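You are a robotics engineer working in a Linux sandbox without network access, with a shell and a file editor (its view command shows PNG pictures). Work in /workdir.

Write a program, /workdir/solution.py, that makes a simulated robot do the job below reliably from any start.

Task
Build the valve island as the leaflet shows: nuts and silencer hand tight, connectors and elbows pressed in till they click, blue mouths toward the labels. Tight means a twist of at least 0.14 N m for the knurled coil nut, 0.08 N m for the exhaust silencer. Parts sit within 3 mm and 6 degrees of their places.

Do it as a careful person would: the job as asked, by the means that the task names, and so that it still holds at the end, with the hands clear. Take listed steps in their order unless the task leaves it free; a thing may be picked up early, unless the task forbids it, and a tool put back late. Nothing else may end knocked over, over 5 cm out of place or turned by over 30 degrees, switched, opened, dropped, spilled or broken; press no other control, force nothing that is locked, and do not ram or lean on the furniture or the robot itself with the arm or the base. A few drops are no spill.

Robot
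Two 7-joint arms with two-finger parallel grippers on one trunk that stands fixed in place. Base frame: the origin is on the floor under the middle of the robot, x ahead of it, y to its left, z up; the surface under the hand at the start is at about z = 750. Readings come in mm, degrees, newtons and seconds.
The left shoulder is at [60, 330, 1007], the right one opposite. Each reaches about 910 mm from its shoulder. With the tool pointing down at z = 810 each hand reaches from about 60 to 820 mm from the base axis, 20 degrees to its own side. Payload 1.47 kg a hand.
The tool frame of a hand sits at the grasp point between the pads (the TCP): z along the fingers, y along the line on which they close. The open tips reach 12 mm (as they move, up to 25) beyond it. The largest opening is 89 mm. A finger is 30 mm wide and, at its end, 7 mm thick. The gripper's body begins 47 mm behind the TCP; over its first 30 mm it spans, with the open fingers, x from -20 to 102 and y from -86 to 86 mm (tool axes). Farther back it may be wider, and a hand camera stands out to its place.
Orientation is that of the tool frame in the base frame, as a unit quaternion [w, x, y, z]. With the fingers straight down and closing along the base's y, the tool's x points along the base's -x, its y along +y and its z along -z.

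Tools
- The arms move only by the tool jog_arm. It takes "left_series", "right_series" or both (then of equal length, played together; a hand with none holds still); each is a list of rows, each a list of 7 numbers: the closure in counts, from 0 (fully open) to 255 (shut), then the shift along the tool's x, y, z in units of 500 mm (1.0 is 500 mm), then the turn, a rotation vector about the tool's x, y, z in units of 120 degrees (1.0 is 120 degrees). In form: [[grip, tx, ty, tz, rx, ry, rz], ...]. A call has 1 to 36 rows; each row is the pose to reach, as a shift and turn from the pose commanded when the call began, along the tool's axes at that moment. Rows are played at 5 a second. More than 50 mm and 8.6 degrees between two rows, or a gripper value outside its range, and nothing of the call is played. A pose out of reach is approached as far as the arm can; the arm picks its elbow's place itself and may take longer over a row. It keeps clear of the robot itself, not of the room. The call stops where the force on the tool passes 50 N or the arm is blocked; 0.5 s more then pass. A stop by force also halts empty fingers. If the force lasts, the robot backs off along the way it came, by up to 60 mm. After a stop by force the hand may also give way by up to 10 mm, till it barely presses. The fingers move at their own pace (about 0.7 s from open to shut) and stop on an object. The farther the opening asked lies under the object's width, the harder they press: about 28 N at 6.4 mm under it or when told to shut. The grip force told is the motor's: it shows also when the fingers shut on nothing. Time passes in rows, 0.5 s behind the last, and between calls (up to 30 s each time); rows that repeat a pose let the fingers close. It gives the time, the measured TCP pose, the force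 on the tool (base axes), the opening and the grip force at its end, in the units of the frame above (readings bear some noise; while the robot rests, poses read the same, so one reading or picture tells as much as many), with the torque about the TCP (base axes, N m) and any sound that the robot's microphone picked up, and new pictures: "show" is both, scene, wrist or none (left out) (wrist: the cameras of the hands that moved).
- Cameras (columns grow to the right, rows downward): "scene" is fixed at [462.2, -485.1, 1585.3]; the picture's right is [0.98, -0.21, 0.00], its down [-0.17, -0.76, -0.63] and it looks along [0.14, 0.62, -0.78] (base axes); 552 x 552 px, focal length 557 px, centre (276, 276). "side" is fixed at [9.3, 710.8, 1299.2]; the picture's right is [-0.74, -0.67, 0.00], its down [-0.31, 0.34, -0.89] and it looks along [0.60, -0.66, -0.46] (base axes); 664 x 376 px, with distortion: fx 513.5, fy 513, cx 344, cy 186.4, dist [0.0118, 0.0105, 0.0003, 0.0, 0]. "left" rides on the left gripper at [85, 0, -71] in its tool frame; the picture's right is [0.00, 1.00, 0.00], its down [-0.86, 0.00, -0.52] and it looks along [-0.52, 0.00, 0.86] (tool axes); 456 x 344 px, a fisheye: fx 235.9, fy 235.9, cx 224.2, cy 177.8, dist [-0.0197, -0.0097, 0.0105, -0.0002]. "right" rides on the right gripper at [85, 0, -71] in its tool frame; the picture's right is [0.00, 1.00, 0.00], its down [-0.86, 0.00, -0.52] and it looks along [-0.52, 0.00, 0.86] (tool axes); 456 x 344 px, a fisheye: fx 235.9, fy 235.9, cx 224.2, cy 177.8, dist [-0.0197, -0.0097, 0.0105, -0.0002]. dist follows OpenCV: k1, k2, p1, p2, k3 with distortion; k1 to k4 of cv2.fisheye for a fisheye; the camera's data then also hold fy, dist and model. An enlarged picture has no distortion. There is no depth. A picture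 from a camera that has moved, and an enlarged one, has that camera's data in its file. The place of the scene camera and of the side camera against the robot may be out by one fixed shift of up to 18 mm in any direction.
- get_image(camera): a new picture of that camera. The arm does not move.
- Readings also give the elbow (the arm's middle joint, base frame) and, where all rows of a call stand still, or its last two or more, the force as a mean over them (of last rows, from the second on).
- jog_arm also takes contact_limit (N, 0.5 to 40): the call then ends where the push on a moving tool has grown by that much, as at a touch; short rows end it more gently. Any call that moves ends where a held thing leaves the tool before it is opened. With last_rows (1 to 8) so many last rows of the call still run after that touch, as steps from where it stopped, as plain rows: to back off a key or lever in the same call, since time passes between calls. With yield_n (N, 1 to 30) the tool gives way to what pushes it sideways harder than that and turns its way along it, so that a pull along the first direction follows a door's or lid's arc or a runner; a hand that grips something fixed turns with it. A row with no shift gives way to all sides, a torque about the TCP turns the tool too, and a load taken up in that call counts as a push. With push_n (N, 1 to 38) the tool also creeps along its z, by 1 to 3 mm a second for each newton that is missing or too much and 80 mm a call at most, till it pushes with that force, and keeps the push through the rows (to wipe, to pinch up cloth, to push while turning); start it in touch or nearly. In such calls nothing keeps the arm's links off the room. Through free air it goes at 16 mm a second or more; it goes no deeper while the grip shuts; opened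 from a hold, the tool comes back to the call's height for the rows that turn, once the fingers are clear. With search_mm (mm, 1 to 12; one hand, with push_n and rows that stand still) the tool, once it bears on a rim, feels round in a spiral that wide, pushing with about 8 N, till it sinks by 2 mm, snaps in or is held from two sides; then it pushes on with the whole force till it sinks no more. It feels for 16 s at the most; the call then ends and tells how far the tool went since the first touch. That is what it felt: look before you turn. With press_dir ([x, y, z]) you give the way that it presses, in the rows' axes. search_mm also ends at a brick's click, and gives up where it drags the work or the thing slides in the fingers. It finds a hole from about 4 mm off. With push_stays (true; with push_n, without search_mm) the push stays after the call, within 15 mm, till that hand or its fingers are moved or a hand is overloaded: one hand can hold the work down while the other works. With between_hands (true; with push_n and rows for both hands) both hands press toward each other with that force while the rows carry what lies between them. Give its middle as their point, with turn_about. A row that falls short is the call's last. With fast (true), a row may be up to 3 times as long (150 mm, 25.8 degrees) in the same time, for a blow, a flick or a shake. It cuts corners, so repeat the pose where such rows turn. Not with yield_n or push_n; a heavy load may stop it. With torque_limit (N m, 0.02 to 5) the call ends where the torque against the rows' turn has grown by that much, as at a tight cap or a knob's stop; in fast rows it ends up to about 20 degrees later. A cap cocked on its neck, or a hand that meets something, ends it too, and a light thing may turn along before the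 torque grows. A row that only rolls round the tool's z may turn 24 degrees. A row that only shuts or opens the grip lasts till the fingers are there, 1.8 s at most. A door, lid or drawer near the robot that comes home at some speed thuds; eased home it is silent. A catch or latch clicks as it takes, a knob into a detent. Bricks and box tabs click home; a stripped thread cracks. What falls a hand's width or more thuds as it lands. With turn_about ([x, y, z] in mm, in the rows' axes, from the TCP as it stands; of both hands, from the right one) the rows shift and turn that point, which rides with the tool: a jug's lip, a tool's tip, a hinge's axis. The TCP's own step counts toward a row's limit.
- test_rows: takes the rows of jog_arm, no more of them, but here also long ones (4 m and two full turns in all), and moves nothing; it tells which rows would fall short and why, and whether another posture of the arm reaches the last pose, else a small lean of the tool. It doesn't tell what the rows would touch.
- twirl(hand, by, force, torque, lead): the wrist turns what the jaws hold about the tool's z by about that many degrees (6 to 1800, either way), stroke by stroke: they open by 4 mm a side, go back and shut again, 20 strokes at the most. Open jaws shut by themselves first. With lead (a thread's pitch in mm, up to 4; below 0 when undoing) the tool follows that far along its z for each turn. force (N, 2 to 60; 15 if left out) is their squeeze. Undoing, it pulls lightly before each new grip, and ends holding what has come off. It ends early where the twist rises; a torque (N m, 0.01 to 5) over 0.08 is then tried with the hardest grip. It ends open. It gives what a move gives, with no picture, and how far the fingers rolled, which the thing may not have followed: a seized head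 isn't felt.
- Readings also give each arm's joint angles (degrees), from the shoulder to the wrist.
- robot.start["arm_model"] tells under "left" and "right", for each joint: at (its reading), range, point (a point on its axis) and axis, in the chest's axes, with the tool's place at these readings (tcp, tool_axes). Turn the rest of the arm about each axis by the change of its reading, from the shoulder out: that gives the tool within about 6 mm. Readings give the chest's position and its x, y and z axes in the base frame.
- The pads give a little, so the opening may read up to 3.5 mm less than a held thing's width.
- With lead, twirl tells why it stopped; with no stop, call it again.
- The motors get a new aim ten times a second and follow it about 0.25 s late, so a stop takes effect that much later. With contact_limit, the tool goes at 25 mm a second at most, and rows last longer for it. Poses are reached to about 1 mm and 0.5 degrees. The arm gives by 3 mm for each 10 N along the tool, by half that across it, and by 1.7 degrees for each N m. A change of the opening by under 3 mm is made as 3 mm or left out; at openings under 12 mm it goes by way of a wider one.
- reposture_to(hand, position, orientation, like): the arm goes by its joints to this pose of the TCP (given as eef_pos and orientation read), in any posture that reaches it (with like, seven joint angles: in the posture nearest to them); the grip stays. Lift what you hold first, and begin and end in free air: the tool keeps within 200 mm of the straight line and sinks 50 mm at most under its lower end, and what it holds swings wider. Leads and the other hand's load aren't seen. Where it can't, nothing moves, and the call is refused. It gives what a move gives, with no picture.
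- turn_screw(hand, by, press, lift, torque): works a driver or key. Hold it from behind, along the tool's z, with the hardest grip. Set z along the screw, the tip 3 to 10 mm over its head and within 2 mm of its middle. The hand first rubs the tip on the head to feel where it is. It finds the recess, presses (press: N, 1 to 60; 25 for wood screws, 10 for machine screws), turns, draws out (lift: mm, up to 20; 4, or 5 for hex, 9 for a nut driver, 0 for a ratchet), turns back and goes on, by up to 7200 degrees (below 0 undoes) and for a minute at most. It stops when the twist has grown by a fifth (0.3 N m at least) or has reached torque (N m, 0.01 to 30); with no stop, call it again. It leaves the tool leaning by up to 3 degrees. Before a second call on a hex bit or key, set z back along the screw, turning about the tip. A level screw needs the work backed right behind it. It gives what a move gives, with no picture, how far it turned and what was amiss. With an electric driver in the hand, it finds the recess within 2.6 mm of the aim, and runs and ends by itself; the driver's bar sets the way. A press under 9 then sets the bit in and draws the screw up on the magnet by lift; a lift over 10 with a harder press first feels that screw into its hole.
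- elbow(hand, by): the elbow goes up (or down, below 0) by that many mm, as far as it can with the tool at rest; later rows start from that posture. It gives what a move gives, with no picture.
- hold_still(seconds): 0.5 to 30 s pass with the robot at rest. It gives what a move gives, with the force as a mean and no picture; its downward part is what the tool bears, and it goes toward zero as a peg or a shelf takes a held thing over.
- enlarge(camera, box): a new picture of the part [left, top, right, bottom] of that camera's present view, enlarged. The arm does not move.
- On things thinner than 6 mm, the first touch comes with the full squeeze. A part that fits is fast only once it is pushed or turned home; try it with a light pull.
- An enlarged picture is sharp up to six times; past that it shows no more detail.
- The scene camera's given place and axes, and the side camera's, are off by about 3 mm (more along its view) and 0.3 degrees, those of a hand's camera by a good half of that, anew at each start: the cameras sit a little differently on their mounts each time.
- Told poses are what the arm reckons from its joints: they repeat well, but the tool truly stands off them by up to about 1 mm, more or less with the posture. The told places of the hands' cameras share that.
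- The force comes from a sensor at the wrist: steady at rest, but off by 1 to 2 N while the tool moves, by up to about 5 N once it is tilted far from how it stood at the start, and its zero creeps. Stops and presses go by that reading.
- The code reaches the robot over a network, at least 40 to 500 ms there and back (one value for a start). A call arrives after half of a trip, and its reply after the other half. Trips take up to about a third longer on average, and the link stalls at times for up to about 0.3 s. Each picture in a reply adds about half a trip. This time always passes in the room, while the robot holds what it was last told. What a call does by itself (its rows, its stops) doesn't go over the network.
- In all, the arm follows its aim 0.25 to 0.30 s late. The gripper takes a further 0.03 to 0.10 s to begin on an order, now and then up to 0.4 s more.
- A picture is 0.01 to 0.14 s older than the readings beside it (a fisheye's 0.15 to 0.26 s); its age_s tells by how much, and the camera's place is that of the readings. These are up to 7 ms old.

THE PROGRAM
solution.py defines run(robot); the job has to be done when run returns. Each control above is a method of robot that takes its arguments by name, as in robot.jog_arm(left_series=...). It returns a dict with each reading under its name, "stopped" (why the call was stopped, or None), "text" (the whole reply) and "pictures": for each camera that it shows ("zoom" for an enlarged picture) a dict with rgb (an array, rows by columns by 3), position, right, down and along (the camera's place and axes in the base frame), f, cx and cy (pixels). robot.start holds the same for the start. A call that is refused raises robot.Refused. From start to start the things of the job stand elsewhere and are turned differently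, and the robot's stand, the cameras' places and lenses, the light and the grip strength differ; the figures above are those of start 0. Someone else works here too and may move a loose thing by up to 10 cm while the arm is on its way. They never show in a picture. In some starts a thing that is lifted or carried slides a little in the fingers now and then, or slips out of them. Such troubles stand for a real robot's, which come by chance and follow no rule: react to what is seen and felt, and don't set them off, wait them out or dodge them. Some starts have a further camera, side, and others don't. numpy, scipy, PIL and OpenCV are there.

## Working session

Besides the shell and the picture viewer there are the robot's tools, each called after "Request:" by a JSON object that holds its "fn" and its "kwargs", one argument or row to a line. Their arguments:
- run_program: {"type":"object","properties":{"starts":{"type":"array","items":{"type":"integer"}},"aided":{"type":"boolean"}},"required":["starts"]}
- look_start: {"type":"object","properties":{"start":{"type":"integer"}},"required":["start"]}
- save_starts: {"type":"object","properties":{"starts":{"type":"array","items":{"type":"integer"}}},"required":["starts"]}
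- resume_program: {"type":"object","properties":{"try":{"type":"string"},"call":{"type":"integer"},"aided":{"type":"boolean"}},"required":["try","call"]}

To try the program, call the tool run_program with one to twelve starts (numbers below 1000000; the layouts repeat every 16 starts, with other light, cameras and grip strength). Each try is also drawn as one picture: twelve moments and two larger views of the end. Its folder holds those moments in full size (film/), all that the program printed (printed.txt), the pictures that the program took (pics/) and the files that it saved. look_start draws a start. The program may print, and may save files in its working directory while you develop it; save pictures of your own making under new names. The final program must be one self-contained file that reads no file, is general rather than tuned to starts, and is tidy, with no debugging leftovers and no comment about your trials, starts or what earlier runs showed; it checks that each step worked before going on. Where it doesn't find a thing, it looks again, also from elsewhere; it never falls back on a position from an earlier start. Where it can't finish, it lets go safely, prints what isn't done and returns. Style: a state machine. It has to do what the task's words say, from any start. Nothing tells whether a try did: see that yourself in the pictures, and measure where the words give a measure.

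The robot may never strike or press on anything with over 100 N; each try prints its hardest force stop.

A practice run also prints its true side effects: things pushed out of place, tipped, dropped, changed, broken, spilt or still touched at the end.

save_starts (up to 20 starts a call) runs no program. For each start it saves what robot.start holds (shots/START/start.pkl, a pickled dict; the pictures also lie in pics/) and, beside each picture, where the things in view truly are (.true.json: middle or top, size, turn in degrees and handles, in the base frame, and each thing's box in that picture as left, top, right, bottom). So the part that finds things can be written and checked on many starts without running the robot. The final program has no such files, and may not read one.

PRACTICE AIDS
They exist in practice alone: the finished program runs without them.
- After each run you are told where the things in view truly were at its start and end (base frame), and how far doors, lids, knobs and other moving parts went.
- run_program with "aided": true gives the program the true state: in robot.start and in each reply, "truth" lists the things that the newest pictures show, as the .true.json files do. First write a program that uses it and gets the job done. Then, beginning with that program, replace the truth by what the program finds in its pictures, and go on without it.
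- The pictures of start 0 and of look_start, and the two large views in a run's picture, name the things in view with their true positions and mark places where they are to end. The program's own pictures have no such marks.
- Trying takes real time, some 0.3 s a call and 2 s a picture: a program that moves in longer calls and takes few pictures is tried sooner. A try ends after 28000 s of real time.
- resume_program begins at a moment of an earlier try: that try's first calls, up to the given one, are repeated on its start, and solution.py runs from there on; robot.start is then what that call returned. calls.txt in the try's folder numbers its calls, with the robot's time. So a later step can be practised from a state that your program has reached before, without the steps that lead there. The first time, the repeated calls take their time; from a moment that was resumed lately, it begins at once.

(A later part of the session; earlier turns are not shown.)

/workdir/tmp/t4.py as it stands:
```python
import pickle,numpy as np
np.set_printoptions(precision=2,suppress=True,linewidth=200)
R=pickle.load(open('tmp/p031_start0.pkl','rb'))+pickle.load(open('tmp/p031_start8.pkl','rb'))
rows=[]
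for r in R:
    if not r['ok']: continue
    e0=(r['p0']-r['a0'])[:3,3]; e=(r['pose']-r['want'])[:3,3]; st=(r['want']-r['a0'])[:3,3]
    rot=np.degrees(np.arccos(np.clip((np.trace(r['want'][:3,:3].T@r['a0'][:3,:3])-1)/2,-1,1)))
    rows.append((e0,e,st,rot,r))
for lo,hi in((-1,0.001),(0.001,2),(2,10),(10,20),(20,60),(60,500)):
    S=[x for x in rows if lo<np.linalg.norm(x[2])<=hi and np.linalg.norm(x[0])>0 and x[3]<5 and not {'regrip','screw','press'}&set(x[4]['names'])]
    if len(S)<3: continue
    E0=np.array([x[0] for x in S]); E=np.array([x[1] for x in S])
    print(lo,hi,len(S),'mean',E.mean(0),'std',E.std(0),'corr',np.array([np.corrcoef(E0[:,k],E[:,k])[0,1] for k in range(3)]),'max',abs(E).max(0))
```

```bash
cd /workdir && cat src/g_job.py
```

```text
# ------------------------------------------------------------------------------------------ the job

SURVEY = ((376, 1110, 0, 330), (511, 1090, 15, 560), (652, 1077, 30, 790))  # tool x, z and lean; the x looked at
TOUCH, PRESS = 5.0, 28.0
STROKE = 300.0
MOST_MISSES, MOST_SETBACKS, MOST_TRANSFERS = 3, 9, 20   # for one part


class Setback(Exception):
    """A step didn't work out."""


def ensure(condition, trouble):
    if not condition:
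        raise Setback(trouble)


class Job:
    """The state machine. Each state takes one step, checks it, and gives the state that follows."""

    def __init__(self, robot):
        self.robot = robot
        self.arms = [Arm(robot, hand) for hand in ("left", "right")]
        self.arm, self.world = self.arms[1], World()
        self.slot = self.transfer = self.target = None
        self.holding = self.calibrated = False
        self.setbacks = self.transfers = self.scans = self.misses = 0
        self.failed_picks, self.riddles = [], []

    def run(self):
        state = self.survey
        while state:
            try:
                state = state()
            except (Setback, self.robot.Refused) as trouble:
                print(f"{state.__name__}: {trouble}")
                self.setbacks += 1
                state = self.recover if self.setbacks < MOST_SETBACKS + 5 else None
        missing = [slot.kind.name for slot in self.world.slots if not slot.filled]
        print("Not fitted: " + ", ".join(missing) if missing else "The valve island is built.")

    # Getting about

    def use(self, arm):
        if arm is not self.arm:
            self.park()
            self.arm = arm

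    def park(self):
        self.travel(np.r_[PARKED, np.clip(self.arm.joints[6], -160, 160)])

    def travel(self, joints):
        arm, opening = self.arm, round(self.arm.width)
        cloud = [hand_points(opening), finger_points(opening)]
        if self.holding:
            cloud.append(carry(self.transfer.held, self.transfer.part.kind.points))
        route = Room(self.world.heights()).route(arm, joints, np.concatenate(cloud))
        ensure(route, "there is no clear way")
        rise, stops, sink = route
        ensure((rise < 1 or arm.lift(rise)) and all(map(arm.swing, stops)) and (sink < 1 or arm.lift(-sink)),
               "the arm was stopped on its way")

    def go(self, pose, near=None):
        (joints,), reached = self.arm.postures([pose], near, easy=False)
        ensure(reached, "the pose is out of reach")
        self.travel(joints)

    def go_high(self, x, z, lean):
        """Goes high over the table, in each scan a little elsewhere."""
        aside = (265, 335, 195)[self.scans % 3]
        self.go(shift(x, aside * self.arm.side, z) @ turn(-lean * Y) @ turn(180 * Z) @ DOWN)

    def scan(self):
        """Pictures of the whole table from above."""
        views = []
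        for arm in sorted(self.arms, key=lambda arm: arm is not self.arm):
            self.use(arm)
            for x, z, lean, ahead in SURVEY:
                self.go_high(x, z, lean)
                if arm.opening < WIDEST:
                    arm.grip(WIDEST)
                views += [arm.look((ahead, y * arm.side, TABLE), 170) for y in (130, 400)]
        self.scans += 1
        return views

    def views_round(self, point, half, height):
        """Pictures of the point from as nearly above as the arm gets, with the hand turned to three sides."""
        arm, room = self.arm, Room(self.world.heights())
        for share in (0, 0.15, 0.3, 0.5, 0.75, 1):
            over = shift(*point + share * arm.homeward(point))
            poses = [over @ yaw @ DOWN @ shift(-35, 0, -height) for yaw in yaws(360, 20)]
            joints, good = Planner.workable(arm, np.array(poses), room)
            if good.sum() > 9:
                break
        joints = joints[good][joints[good, 6].argsort()]
        ensure(len(joints), "the place can't be looked at")
        chosen = np.linspace(0, len(joints) - 1, 7).round().astype(int)[1::2]
        views = []
        for posture in joints[chosen[::1 if arm.joints[6] < 0 else -1]]:
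            self.travel(posture)
            views.append(arm.look(point, half))
        return views

    def use_nearest(self, point):
        self.use(min(self.arms, key=lambda arm: norm(arm.shoulder - point) - 60 * (arm is self.arm)))

    def look_round(self, point, half=160):
        self.use_nearest(point)
        self.arm.grip(WIDEST)
        views = self.views_round(point, half, 220)
        self.world.examine(views, point)
        self.riddles = [spot for spot in self.riddles if norm(spot - point) > 90]
        return views

    def planner(self):
        return Planner(self.world, self.arms, self.arm, self.world.manifold @ self.slot.seat, self.failed_picks)

    # Finding things

    def survey(self):
        views = self.scan()
        ensure(self.world.map_out(views), "the manifold or the holder strip wasn't found")
        self.riddles = [spot for view in views for spot in self.world.update(view)]
        return self.calibrate

    def calibrate(self):
        """Finds how each camera really sits on its hand, and the exact places of the manifold and the strip."""
        world = self.world
        for arm in sorted(self.arms, key=lambda arm: arm is not self.arm):
            self.use(arm)
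            self.calibrate_camera()
        middle = carry(world.strip, 84 * X)
        self.use_nearest(middle)
        views = self.views_round(middle, 120, 170)
        known = views, world.loose_solids(), (3, 3, 0.5, 0, 0, 2), shift(*middle), (6, 4, 2, 1.5, 1)
        strip = best_fit(fit(STRIP, pose, *known) for pose in (world.strip, world.strip @ shift(168) @ turn(180 * Z)))[0]
        world.strip = at_height(strip, STRIP_TOP)
        world.settle()
        world.examine(views, middle)
        self.calibrated = True
        return self.choose

    def calibrate_camera(self):
        """The manifold, seen from three sides, and the shut fingers correct the camera in turn."""
        arm, world = self.arm, self.world
        views = self.views_round(world.middle, 135, 190)
        self.go_high(*SURVEY[-1][:3])
        arm.grip(0)
        close = arm.look(carry(arm.pose, 15 * Z), 30)
        close.gripper = []
        arm.grip(WIDEST)
        known = views, world.loose_solids(), (3, 3, 0.5, 0, 0, 1), shift(*world.middle)
        ways_round = world.manifold, world.manifold @ shift(176, -4) @ turn(180 * Z)
        pose = best_fit(fit(MANIFOLD + FIXTURE, pose, *known, (5, 3, 2, 1.5)) for pose in ways_round)[0]
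        for spread in ((1.5, 1.5, 1.5, 0.2, 0.2, 0.2), (0, 0, 0, 0.4, 0.4, 0.2)):
            pose, support = fit(MANIFOLD + FIXTURE, at_height(pose, PLATE_TOP), *known, (5, 3, 2, 1.5, 1, 1), spread)
            ensure(support > 0.4, "the manifold wasn't seen well enough")
            seen, support = fit(SHUT_FINGERS, close.tool, [close], [], (0.8, 0.8, 0, 0, 0, 0), close.tool, (3, 2, 1, 1))
            ensure(support > 0.4, "the fingers weren't seen well enough")
            arm.camera.correction = inv(seen) @ close.tool @ arm.camera.correction
        world.fixture = world.manifold = at_height(pose, PLATE_TOP)
        world.settle()
        world.examine(views, world.middle)

    def search(self):
        """Looks the whole table over, and more closely at the manifold and where the last part was taken."""
        world = self.world
        self.riddles = [spot for view in self.scan() for spot in world.update(view)]
        self.look_round(world.middle)
        if self.transfer and norm(self.transfer.part.middle - world.middle) > 120:
            self.look_round(self.transfer.part.middle)
        return self.choose

    def look_closer(self):
        """Looks from several sides at the nearest thing that a single picture didn't make out."""
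        self.look_round(min(self.riddles, key=lambda spot: norm(spot - self.world.middle)))
        return self.choose

    def choose(self):
        world = self.world
        slot = next((slot for slot in world.slots if not slot.filled), None)
        if slot is None:
            return self.review
        if slot is not self.slot:
            self.slot, self.transfers, self.setbacks, self.failed_picks = slot, 0, 0, []
        self.transfers += 1
        if self.transfers > MOST_TRANSFERS:
            return self.withdraw
        planner = self.planner()
        self.transfer = (planner.plan([part for part in world.loose if world.is_on_manifold(part)])
                         or planner.plan([part for part in world.loose if part.kind is slot.kind]))
        if self.transfer:
            return self.reach
        self.transfers += 1
        self.failed_picks = []
        return self.look_closer if self.riddles else self.search

    # Taking a part

    def reach(self):
        """Goes over the part, looks at it from close by, and plans again from what that shows."""
        world, transfer = self.world, self.transfer
        self.use(transfer.arm)
        arm, sought = self.arm, transfer.part
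        arm.grip(transfer.grasp.opening)
        self.go(shift(z=APPROACH) @ transfer.pick, transfer.joints)
        if not sought.lodged:
            world.loose.remove(sought)
        world.update(arm.look(sought.middle, 65))
        found = [part for part in world.loose if part.kind is sought.kind and norm(part.middle - sought.middle) < 20]
        if not found:
            self.look_round(sought.middle)
            return self.choose
        self.transfer = self.planner().plan(found)
        if not self.transfer:
            return self.choose
        if (self.transfer.arm is arm and is_near(self.transfer.pick, transfer.pick, 15, 25)
                and abs(self.transfer.joints - arm.joints).max() < 60):
            return self.shove if self.transfer.place == "aside" else self.grasp
        self.transfers += 1
        return self.reach if self.transfers < MOST_TRANSFERS else self.withdraw

    def descend(self):
        arm, transfer = self.arm, self.transfer
        self.failed_picks.append(transfer.pick)
        arm.opening = transfer.grasp.opening
        arm.move_exactly(shift(z=APPROACH - 15) @ transfer.pick)
        arm.move(transfer.pick, stride=5, contact_limit=TOUCH)
        ensure(arm.pose[2, 3] < transfer.pick[2, 3] + 2.5, "the fingers met something on their way down")

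    def shove(self):
        arm, transfer = self.arm, self.transfer
        self.descend()
        arm.move(transfer.tool_over_goal(0), stride=3, contact_limit=2 * TOUCH)
        back = (transfer.part.pose - transfer.goal)[:3, 3]
        arm.move(shift(*3 * back / norm(back)) @ arm.aim)
        ensure(arm.lift(APPROACH, stride=5, contact_limit=2 * TOUCH), "the hand didn't come free")
        self.look_round(carry(transfer.goal, transfer.part.kind.middle))
        return self.choose

    def grasp(self):
        arm, transfer = self.arm, self.transfer
        self.descend()
        arm.grip(0)
        self.check_grip()
        held = inv(arm.pose) @ transfer.pick @ transfer.held
        transfer.held = shift(*(held - transfer.held)[:3, 3] * (1, 0, 1)) @ transfer.held
        ensure(arm.lift(18, stride=5, contact_limit=12), "the part didn't come free")
        self.failed_picks.pop()
        self.world.loose.remove(transfer.part)
        self.holding = True
        return self.carry

    def check_grip(self):
        ensure(abs(self.arm.width - self.transfer.grasp.width + 0.5) < 3.5, "the part isn't held as it should be")

    def carry(self):
        transfer = self.transfer
        self.check_grip()
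        self.go(transfer.tool_over_goal(transfer.hover), transfer.goal_joints)
        self.check_grip()
        self.misses = self.arm.clicks = 0
        return self.align

    # Putting it in place

    def align(self):
        """Measures, in one picture, how the part lies in the fingers and where its goal is."""
        arm, world, transfer = self.arm, self.world, self.transfer
        kind = transfer.part.kind
        view = arm.look(carry(arm.pose @ transfer.held, kind.middle) - transfer.hover / 2 * Z, 60)
        self.check_grip()
        if transfer.place != "table":
            self.measure_hold(view)
        view.gripper += placed(kind.shroud, arm.pose @ transfer.held)
        if transfer.place == "seat":
            seat = self.measure_seat(view)
            transfer.goal = shift(*seat[:3, 3]) @ turn(yaw_of(transfer.goal) * Z) if kind.turns else seat
        elif transfer.place == "hole":
            strip, support = fit(STRIP, world.strip, [view], world.loose_solids(), (1.5, 1.5, 0.6, 0, 0, 0.5),
                                 shift(*transfer.goal[:3, 3]))
            ensure(support > 0.3, "the strip wasn't seen")
            transfer.goal = at_height(strip @ inv(world.strip) @ transfer.goal, strip[2, 3] - kind.sink)
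            world.strip = at_height(strip, STRIP_TOP)
        world.update(view)
        ensure(all(norm(part.middle - carry(transfer.goal, kind.middle)) > kind.radius + 15 for part in world.loose),
               "another part lies in the way")
        ensure(Room(world.heights()).clear(carry(self.tool_at_goal(), hand_points(transfer.grasp.opening)), 2, 2),
               "there is no room for the hand")
        return self.lower

    def measure_hold(self, view):
        """The part lies as it was taken, but for a small level error, unless a slid part fits the picture better."""
        transfer = self.transfer
        kind, others = transfer.part.kind, self.world.fixed_solids() + self.world.loose_solids()
        pads = view.tool @ shift(z=finger_tip(transfer.grasp.width) - 8)
        level = pads @ turn(np.degrees(np.arcsin(transfer.pick[2, 0])) * -Y)
        expected = view.tool @ transfer.held
        pose, support = fit(kind.solids, expected, [view], others, (1, 0.3, 0.2, 0, 0, 0.5), level, (2.5, 1.5, 1))
        if support < 0.8:
            slides = [pads @ shift(x) @ turn(pitch * Y) @ inv(pads) @ expected
                      for x, pitch in ((0, 0), (-6, 0), (6, 0), (0, -15), (0, 15))]
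            known = [view], others, (3, 0.3, 3, 0, 6, 0.5), pads, (4, 4, 2.5, 1.5, 1)
            slid, better = best_fit(fit(kind.solids, slide, *known) for slide in slides)
            if better > support + 0.12:
                pose, support = slid, better
        ensure(support > 0.4, "the part wasn't seen in the fingers")
        transfer.held = inv(view.tool) @ pose
        planned = inv(transfer.grasp.tool) @ shift(*kind.middle)
        threaded = transfer.place == "seat" and kind.turns
        ensure(is_near(transfer.held @ shift(*kind.middle), planned, 7, 4 if threaded else 12),
               "the part has slid in the fingers")

    def measure_seat(self, view):
        """The seat's pose; a connector's goes by the coil that it plugs onto."""
        world, slot = self.world, self.slot
        others = world.surroundings() + world.loose_solids()
        about = shift(*(world.manifold @ slot.seat)[:3, 3])
        pose, support = fit(world.island(slot), world.manifold, [view], others, (1.5, 1.5, 0.6, 0, 0, 0.4), about)
        ensure(support > 0.3, "the manifold wasn't seen")
        world.manifold = at_height(pose, PLATE_TOP)
        if slot.kind is not CONNECTOR:
            return pose @ slot.seat
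        coil = next(other for other in world.slots if other.kind is COIL and other.seat[0, 3] == slot.seat[0, 3])
        base = fit(COIL.solids, pose @ coil.seat, [view], world.fixed_solids(coil), (0.5, 0.5, 0, 0, 0, 1.5))[0]
        return base @ inv(coil.seat) @ slot.seat

    def tool_at_goal(self):
        """A part with a thread is turned about an upright tool, whichever way it leans in the fingers."""
        transfer = self.transfer
        if transfer.place != "seat" or not transfer.part.kind.turns:
            return transfer.tool_over_goal(0)
        tool = transfer.goal @ transfer.grasp.tool
        return shift(*(transfer.goal - tool @ transfer.held)[:3, 3]) @ tool

    def lower(self):
        """Lowers the part till it touches; the height tells whether it has gone in or stands on a rim."""
        arm, transfer = self.arm, self.transfer
        kind = transfer.part.kind
        self.target = self.tool_at_goal()
        arm.move_exactly(shift(z=transfer.entry + (15 if transfer.place == "table" else 5)) @ self.target)
        beyond = {"seat": 1.5, "hole": 0, "table": 5}[transfer.place]
        arm.move(shift(z=-beyond) @ self.target, stride=1.3, contact_limit=TOUCH if kind.turns else 2 * TOUCH)
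        self.check_grip()
        if transfer.place == "table":
            return self.release
        return self.fasten() or (self.feel if self.height() < transfer.entry + 3 else self.back_off)

    def feel(self):
        """Feels round for the hole, again on each ledge that the part comes down on."""
        before = self.height()
        self.arm.feel_round()
        self.check_grip()
        return self.fasten() or (self.feel if self.height() < before - 2 else self.back_off)

    def fasten(self):
        """The state that follows once the part has gone in; None while it hasn't."""
        kind, seated = self.transfer.part.kind, self.transfer.place == "seat"
        if self.height() > (kind.bite if seated else 2.5):
            return None
        return self.press if seated and kind.clicks else self.screw if seated and kind.turns else self.release

    def height(self):
        """How far the part stands over its goal."""
        return self.arm.pose[2, 3] - self.target[2, 3]

    def back_off(self):
        arm, transfer = self.arm, self.transfer
        if not arm.move(shift(z=transfer.hover - self.height()) @ arm.pose, stride=5, contact_limit=2 * TOUCH):
            return self.release
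        self.misses += 1
        ensure(self.misses < MOST_MISSES, "the part doesn't go in")
        return self.align

    def press(self):
        """Presses the part in till it clicks."""
        arm = self.arm
        for force in (PRESS, PRESS + 10):
            arm.lift(-self.height() - 18, stride=1.0, contact_limit=force)
            arm.move(arm.pose)
            if arm.clicks:
                return self.release
        return self.back_off

    def screw(self):
        """Turns the part down stroke by stroke, till it has twice borne more than its twist."""
        arm, kind = self.arm, self.slot.kind
        self.holding = False
        strokes, borne = round(kind.turns * 360 / STROKE), 0
        for stroke in range(strokes + 9):
            axis, fast = self.transfer.held[0, 3] * (stroke == 0), stroke > strokes + 3
            if not arm.roll(min(self.wrist_room(), STROKE), 1, axis, fast, torque_limit=1.15 * kind.twist):
                borne += 1
                if borne == 2:
                    return self.release
                arm.roll(min(self.wrist_room(), 180), axis=axis)
            self.regrip()
        raise Setback("the thread doesn't get tight")

    def wrist_room(self):
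        return 165 - self.arm.joints[6] * self.arm.screw_sense

    def regrip(self):
        """Lets go, turns back on the seat's axis, and takes the part again."""
        arm, transfer = self.arm, self.transfer
        arm.grip(transfer.grasp.opening)
        upright = turn(yaw_of(arm.aim @ inv(transfer.grasp.tool)) * Z)
        arm.move(shift(*transfer.goal[:3, 3] + 1.3 * Z) @ upright @ transfer.grasp.tool)
        arm.roll(self.wrist_room() - STROKE)
        arm.grip(0)
        self.check_grip()

    def release(self):
        arm, transfer = self.arm, self.transfer
        arm.grip(transfer.grasp.opening)
        self.holding = False
        if transfer.place != "seat":
            self.world.loose.append(transfer.settled())
        ensure(arm.lift(APPROACH - 10, stride=12), "the hand didn't come free")
        return self.inspect if transfer.place == "seat" else self.choose

    def inspect(self):
        slot = self.slot
        view = self.arm.look(carry(self.world.manifold @ slot.seat, slot.kind.middle), 60)
        self.measure_seat(view)
        ensure(self.sits_well(slot, [view]), "the part doesn't sit in its place")
        slot.filled = True
        return self.choose

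    def sits_well(self, slot, views):
        seat = self.world.manifold @ slot.seat
        pose, support = fit(slot.kind.solids, seat, views, self.world.fixed_solids(slot) + self.world.loose_solids(),
                            (0.3, 0.3, 2, 0.5, 0.5, 3 * bool(slot.kind.period)))
        return support > 0.35 and is_near(seat, pose, 2.8, 6)

    # Setbacks and the end

    def recover(self):
        """Empties the hand, takes it up, and looks for what may have moved."""
        arm, transfer = self.arm, self.transfer
        if self.holding and arm.width > 4:
            return self.put_down
        self.holding = False
        if transfer and arm.opening < transfer.grasp.opening:
            arm.grip(transfer.grasp.opening)
        for share in (0, 0.2, 0.4):
            if arm.pose[2, 3] < TABLE + 130:
                above = shift(*share * arm.homeward(arm.pose[:3, 3])) @ at_height(arm.pose, TABLE + 140)
                arm.move(above, stride=5, contact_limit=PRESS)
        if self.setbacks >= MOST_SETBACKS:
            return self.withdraw
        return self.search if self.calibrated else self.survey

    def put_down(self):
        """Takes a part that can't be fitted as it is held back to the table; failing that, sets it down on the spot."""
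        arm = self.arm
        transfer = self.setbacks < MOST_SETBACKS + 2 and self.planner().to_table(self.transfer)
        if transfer:
            transfer.grasp = replace(transfer.grasp, width=arm.width + 0.5)
            self.transfer = transfer
            return self.carry
        arm.lift(TABLE + 25 - arm.pose[2, 3], stride=5, contact_limit=TOUCH)
        self.holding = False
        return self.recover

    def review(self):
        """Looks the island over once more; the coils are hidden under the parts that they bear."""
        world = self.world
        views = self.look_round(world.middle + 20 * Z, 130)
        world.manifold = fit(world.island(), world.manifold, views, world.surroundings(), (1.5, 1.5, 0.6, 0, 0, 0.4),
                             shift(*world.middle))[0]
        for slot in world.slots:
            slot.filled = slot.kind is COIL or self.sits_well(slot, views)
        return self.withdraw

    def withdraw(self):
        self.park()


def run(robot):
    Job(robot).run()
```

```bash
cd /workdir && cat dev/spy.py dev/t4.py tmp/t10.py dev/sum.py dev/brief.sh dev/cache.py dev/lf.py dev/ld.py dev/ed.py
```

```text
# ---- practice only
import pickle, time, sys, traceback
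np.set_printoptions(precision=1, suppress=True, linewidth=200)
import collections
REAL = collections.Counter()
LOG = open('log.txt', 'w', buffering=1)
def log(*a): print(*a, file=LOG)
class Spy:
    def __init__(s, robot):
        s._r = robot; s.start = robot.start; s.Refused = robot.Refused; s.n = 0; s.truth = {}; s.time = 0
        s.rec = open('replies.pkl', 'wb') if type(robot).__name__ != 'Fake' else None
        s.keep(robot.start)
    def keep(s, r):
        if s.rec:
            if isinstance(r, dict): r = dict(r, pictures={k: dict(p, rgb=cv2.imencode('.png', p['rgb'])[1]) for k, p in r.get('pictures', {}).items()})
            pickle.dump(r, s.rec); s.rec.flush()
    def __getattr__(s, name):
        def call(**k):
            s.n += 1; t0 = time.time()
            try: r = getattr(s._r, name)(**k)
            except s.Refused as e:
                s.keep(str(e)); log(f'    #{s.n} {name} REFUSED {str(e)[:150]}'); raise
            REAL[name + '+search' * ('search_mm' in k)] += time.time() - t0
            s.keep(r); s.time = r.get('time', s.time)
            if isinstance(r.get('truth'), list): s.last_truth = r['truth']
            if name not in ('enlarge', 'hold_still'):
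                h = k.get('hand') or ('left' if 'left_series' in k else 'right')
                extra = [l for l in r['text'].split('\n') if 'heard' in l or 'reach' in l]
                log(f"    #{s.n} {name[:3]} {h[0]} t{r['time']:.0f} r{time.time()-t0:.0f} {np.array(r[h+'_eef_pos'])} F{r[h+'_force']} M{r[h+'_wrist_torque'][2]} w{r[h+'_gripper_width']}/{r[h+'_gripper_force']} J{np.round(r[h+'_joint angles']).astype(int).tolist()}",
                    {a: b for a, b in k.items() if ('limit' in a or a in ('fast', 'search_mm')) and b} or '', (r['stopped'] or '').replace('the force on the tool changed by as much as was asked; the commanded pose','CONTACT')[:70], *extra)
            return r
        return call
_fit = fit
def fit(solids, pose, views, others, spread, about=None, *a, **k):
    out = _fit(solids, pose, views, others, spread, about, *a, **k)
    who = sys._getframe(1).f_code.co_name
    if who not in ('identify', 'update', 'locate'):
        A = shift(*pose[:3, 3]) if about is None else about; D = inv(A) @ out[0] @ inv(pose) @ A
        log(f'    fit {who} #{SPY.n} support {out[1]:.2f} moved {D[:3, 3]} {turn_vector(D)}')
    return out
def truth_of(kind, point):
    T = [t for t in getattr(SPY, 'last_truth', []) if kind.name in t['name'].split()[-1]]
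    if not T: return ''
    t = min(T, key=lambda t: norm(np.array(t['centre']) - point))
    return f"TRUTH {t['centre']} yaw {t['yaw']} tilt {t['tilt']} z {t['foot_top_z']} vs {point}"
def _wrap(name):
    old = getattr(Job, name)
    def state(self):
        t = self.transfer
        log(f'{name} t{SPY.time:.0f} cpu{time.process_time():.0f}', f'{t.arm.hand} {t.part.kind.name} {t.part.middle} up{t.part.up} -> {t.place} {t.goal[:3,3]} pen{t.grasp.penalty:.0f}' if name in ('reach', 'grasp') else '',
            truth_of(t.part.kind, t.part.middle) if name == 'grasp' else '')
        try: nxt = old(self)
        except Setback as e: log('SETBACK', name, e); raise
        if name == 'align': log('   ', truth_of(t.part.kind, carry(self.arm.pose @ t.held, t.part.kind.middle)), 'goal', t.goal[:3, 3], round(yaw_of(t.goal), 1))
        if name in ('lower', 'press', 'feel'): log(f'    height {self.height():.1f} off {(self.arm.pose - self.target)[:2, 3]}')
        if name == 'inspect': log('   ', truth_of(t.part.kind, carry(t.goal, t.part.kind.middle)))
        if name in ('calibrate', 'search', 'survey'): log('   ', self.world.manifold[:3, 3], self.world.strip[:3, 3], [(p.kind.name, p.middle.round().astype(int).tolist()) for p in self.world.loose])
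        return nxt
    state.__name__ = name
    setattr(Job, name, state)
for _n in 'survey calibrate search choose reach grasp carry align lower feel retake back_off press screw tighten release inspect push_home put_down recover review withdraw'.split():
    if hasattr(Job, _n): _wrap(_n)
def run(robot):
    global SPY, JOB
    SPY = Spy(robot); JOB = Job(SPY)
    try: JOB.run()
    except Exception: log(traceback.format_exc()); raise
    log(f'END t{SPY.time:.0f} cpu{time.process_time():.0f} calls {SPY.n} real { {k: round(v) for k, v in REAL.items()} }')
exec(open('/workdir/dev/t1.py').read().split("if __name__")[0])
class R:
    def __init__(s,st): s.start=st
def load_world(s):
    f=f'/workdir/tmp/W{s}.pkl'
    w=World()
    if os.path.exists(f): d=pickle.load(open(f,'rb'))
    else:
        S=[v for v in views(s) if 's' in v.name[-3:]]; w.map_out(S)
        if w.strip[1,0]>0: w.strip=w.strip@shift(168)@turn(180*Z); w.ground=raise_over(w.ground,placed(STRIP,w.strip))
        d=dict(w.__dict__,leaflet=[(x.colour,x.points,x.planes) for x in w.leaflet],slots=None); pickle.dump(d,open(f,'wb'))
    d.pop('slots',None); w.__dict__.update(d); w.leaflet=[Solid(*x) for x in d['leaflet']]
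    w.loose=[Part([k for k in KINDS if k.name==n][0],T) for n,T in pickle.load(open(f'/workdir/tmp/w{s}.pkl','rb'))[2]]
    return w
def simulate(s,w,verbose=False):
    r=R(pickle.load(open(f'/workdir/shots/{s}/start.pkl','rb'))); arms=[Arm(r,h) for h in('left','right')]; busy=arms[0]; log=[]; t0=time.time()
    for slot in w.slots:
            kind=slot.kind
            for n in range(6):
                parts=[p for p in w.loose if p.kind is kind]
                P=Planner(w,arms,busy,w.manifold@slot.seat,[]); t=P.plan(parts,(P.advance,P.shift_aside))
                if not t: log.append(f'FAIL({kind.name} {[(p.middle.round().tolist(),p.up.tolist()) for p in parts]})'); break
                a=busy=t.arm; j=a.postures([shift(z=APPROACH)@t.pick],t.joints)[0][0]; W=t.grasp.width
                r0=Room(w.heights()).route(a,j,np.r_[hand_points(t.grasp.opening),finger_points(t.grasp.opening)])
                room=Room(w.heights(t.part)); w.loose.remove(t.part)
                put=t.tool_over_goal(t.hover); a.aim=shift(z=20)@t.pick; a.joints=a.postures([a.aim],t.joints)[0][0]
                j,ok=a.postures([put],t.goal_joints); cloud=np.r_[hand_points(W),finger_points(W),carry(t.held,kind.points)]
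                rt=room.route(a,j[0],cloud) if ok[0] else None
                log.append(kind.name[:3]+a.hand[0].upper()+t.place[0]+('' if (Part(kind,t.goal).up!=t.part.up).any() or t.place=='seat' else '*')+('' if rt else '!noroute')+('' if r0 else '!noreach')+(f'~{t.grasp.penalty:.0f}' if t.grasp.penalty>=130 else ''))
                if verbose: print(log[-1],t.part.middle.round(),t.goal[:3,3].round(),t.joints.round(),j[0].round(),round(t.cost),rt and (round(rt[0]),round(rt[2])))
                a.pose=a.aim=put; a.joints=j[0]
                if t.place=='seat': slot.filled=True; break
                w.loose.append(t.settled())
    print(s,'%.0fs'%(time.time()-t0),len(log),' '.join(log))
if __name__=='__main__':
    for s in map(int,sys.argv[1:]): simulate(s,load_world(s),len(sys.argv)==2)
import sys,os,glob
sys.path.insert(0,'/workdir/dev'); sys.path.insert(0,'/workdir')
from replay import *
d=glob.glob('/workdir/runs/'+sys.argv[1]+'*')[0]; os.chdir('/workdir/tmp'); G={}
exec(compile(open('/workdir/solution.py').read(),'/workdir/solution.py','exec'),G)
try: G['run'](Fake(d,int(sys.argv[2])))
except Done: pass
"""sum.py run : a short account of each try of that run"""
import re,sys,glob,collections
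for d in sorted(sum((glob.glob(f'/workdir/runs/{r}*') for r in sys.argv[1:]),[])):
    try: L=open(d+'/log.txt').read().split('\n')
    except OSError: print(d,'no log'); continue
    print(d.split('/')[-1],[l for l in L if l.startswith('END')],open(d+'/printed.txt').read().strip().split('\n')[-1][:150])
    out={}; st=None; key=None; ev=[]; n=0; sup=collections.defaultdict(list); cnt=collections.Counter()
    for l in L:
        m=re.match(r'    #(\d+)',l)
        if m: n=int(m[1])
        if l and l[0]!=' ': st=l.split()[0]; cnt[st]+=1
        if l.startswith('grasp'): w=l.split(); key=(w[4],re.search(r'-> (\w+)',l)[1]); hand=w[3][0]
        if l.startswith('put_down'): key=(key[0],'table')
        if l.startswith('    height') and st!='press':
            h=l.split()[1]; off=','.join(re.search(r'\[(.*)\]',l)[1].split())
            if st=='lower': out.setdefault(key,[]).append(hand+h)
            else: out[key][-1]+=f'>{h}({off})'
        if l.startswith('SETBACK') or 'REFUSED' in l or l.startswith(('put_down','search','back_off','retake','Trace')): ev.append(f'#{n} '+l.strip()[:70].split(' cpu')[0]+f' [{key and key[0]}]')
        m=re.match(r'    fit (\S+) #\d+ support (\S+)',l)
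        if m and m[1]!='<genexpr>': sup[m[1]].append(float(m[2]))
    print('   ',' | '.join(f"{k[0][:4]} {k[1]} {' '.join(v) if k[1]!='table' else len(v)}" for k,v in out.items()))
    print('    min support',{k[:14]:min(v) for k,v in sup.items()},'reach',cnt['reach'],'grasp',cnt['grasp'])
    for e in ev[:14]: print('   ',e)
# brief.sh log : one line per interesting event
grep -E "^(grasp|back_off|SETBACK|search|recover|put_down|push_home|END)|height|measure_hold|sits_well|WOULD|TRUTH|heard|REFUSED|out of reach" $1 | sed -E 's/ +/ /g; s/\[ /[/g; s/TRUTH/T/; s/ cpu[0-9]+//; s/fit measure_hold/hold/; s/fit sits_well/sits/; s/support //; s/ J\[[^]]*\]//'
"""cache.py run : replays a run and keeps its fits (and the close looks at loose parts) in tmp/f<run>.pkl"""
exec(open('/workdir/dev/replay.py').read())
G=globals(); name=sys.argv[1]
d=glob.glob(f'/workdir/runs/{name}*')[0]; os.chdir('/workdir/tmp')
exec(compile(open(d+'/solution.py').read(),d+'/solution.py','exec'),G)
OUT=[]
def sv(v): return dict(v.__dict__,camera=copy.deepcopy(v.camera.__dict__),gripper=[s.__dict__ for s in v.gripper],colours=None,rgb=np.uint8(np.clip(v.rgb+.5,0,255)))
def keep(who,solids,pose,views,others,spread,about,out):
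    OUT.append(dict(who=who,n=SPY.n,solids=[s.__dict__ for s in solids],pose=pose,views=[sv(v) for v in views],others=[s.__dict__ for s in others],spread=spread,about=about,out=out,
      truth=getattr(SPY,'last_truth',None),kind=next((k.name for k in KINDS if k.solids is solids),None),filled=[s.filled for s in JOB.world.slots],manifold=JOB.world.manifold,
      place=JOB.transfer and JOB.transfer.place,grasp=JOB.transfer and JOB.transfer.grasp.__dict__,hand=JOB.arm.hand,mount=JOB.arm.camera.mount))
inner=_fit
def hook(solids,pose,views,others,spread,about=None,*a,**k):
    out=inner(solids,pose,views,others,spread,about,*a,**k); who=sys._getframe(2).f_code.co_name
    if who not in('identify','update','locate'): keep(who,solids,pose,views,others,spread,about,out)
    return out
_fit=hook
_look=Arm.look
def look(s,*a):
    global LAST; LAST=_look(s,*a); return LAST
Arm.look=look
_g=Job.grasp
def grasp(s):
    p=s.transfer.part; keep('loose',p.kind.solids,p.pose,[LAST],s.world.fixed_solids()+s.world.loose_solids(p),None,None,(p.pose,1)); return _g(s)
Job.grasp=grasp
try: run(Fake(d,10**6))
except Done: pass
pickle.dump(OUT,open(f'/workdir/tmp/f{name}.pkl','wb')); print(len(OUT))
"""loads cached fits with the present sources"""
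import sys,pickle,glob
sys.path.insert(0,'/workdir')
exec(open('/workdir/dev/replay.py').read())
for _f in sorted(glob.glob('/workdir/src/*.py')): exec(compile(open(_f).read(),_f,'exec'))
np.set_printoptions(precision=2,suppress=True,linewidth=200)
def _obj(C,d):
    o=C.__new__(C); o.__dict__.update(d); return o
def load(name,want=lambda f:True):
    out=[]
    for d in pickle.load(open(f'/workdir/tmp/f{name}.pkl','rb')):
        if not want(d): continue
        vs=[]
        for v in d['views']:
            v=_obj(View,v); v.camera=_obj(Camera,v.camera); v.gripper=[_obj(Solid,s) for s in v.gripper]; v.rgb=v.rgb.astype(np.float32); v.colours=v.classify(); vs.append(v)
        d['views']=vs; d['others']=[_obj(Solid,s) for s in d['others']]; d['solids']=[_obj(Solid,s) for s in d['solids']]
        d['K']=next((k for k in KINDS if k.name==d['kind']),None); out.append(d)
    return out
G=globals()
exec(open('/workdir/dev/lf.py').read())
KN={k.name:k for k in KINDS}
def drops(run):
    out=[]
    for d in pickle.load(open(f'/workdir/runs/{run}/drops.pkl','rb')):
        vs=[]
        for v in d['views']:
            v=_obj(View,v); v.camera=_obj(Camera,v.camera); v.gripper=[_obj(Solid,s) for s in v.gripper]; v.rgb=v.rgb.astype(np.float32); v.colours=v.classify(); vs.append(v)
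        d['views']=vs; out.append(d)
    return out
def world_of(d):
    w=World(); w.manifold,w.fixture,w.strip=d['manifold'],d['fixture'],d['strip']; w.leaflet=[_obj(Solid,s) for s in d['leaflet']]
    w.table=np.unpackbits(d['table'])[:CELLS.shape[0]*CELLS.shape[1]].reshape(CELLS.shape[:2])>0
    w.clutter=np.full(CELLS.shape[:2],TABLE,np.float32); w.settle()
    for s,f in zip(w.slots,d['filled']): s.filled=f
    w.loose=[Part(KN[n],p) for n,p in d['loose']]
    return w
def bgr(v): return np.uint8(np.clip(v.rgb,0,255))[...,::-1].copy()
RUNS=['038_start108','038_start110','038_start97','038_start99']
def sub(f,a,b):
    f='/workdir/src/'+f+'.py' if '/' not in f else f
    s=open(f).read(); assert s.count(a)==1,(f,a,s.count(a)); open(f,'w').write(s.replace(a,b))
def between(f,a,z,b):
    f='/workdir/src/'+f+'.py' if '/' not in f else f
    s=open(f).read(); assert s.count(a)==1,(f,a,s.count(a)); i=s.index(a); j=s.index(z,i) if z else len(s); open(f,'w').write(s[:i]+b+s[j:])
```

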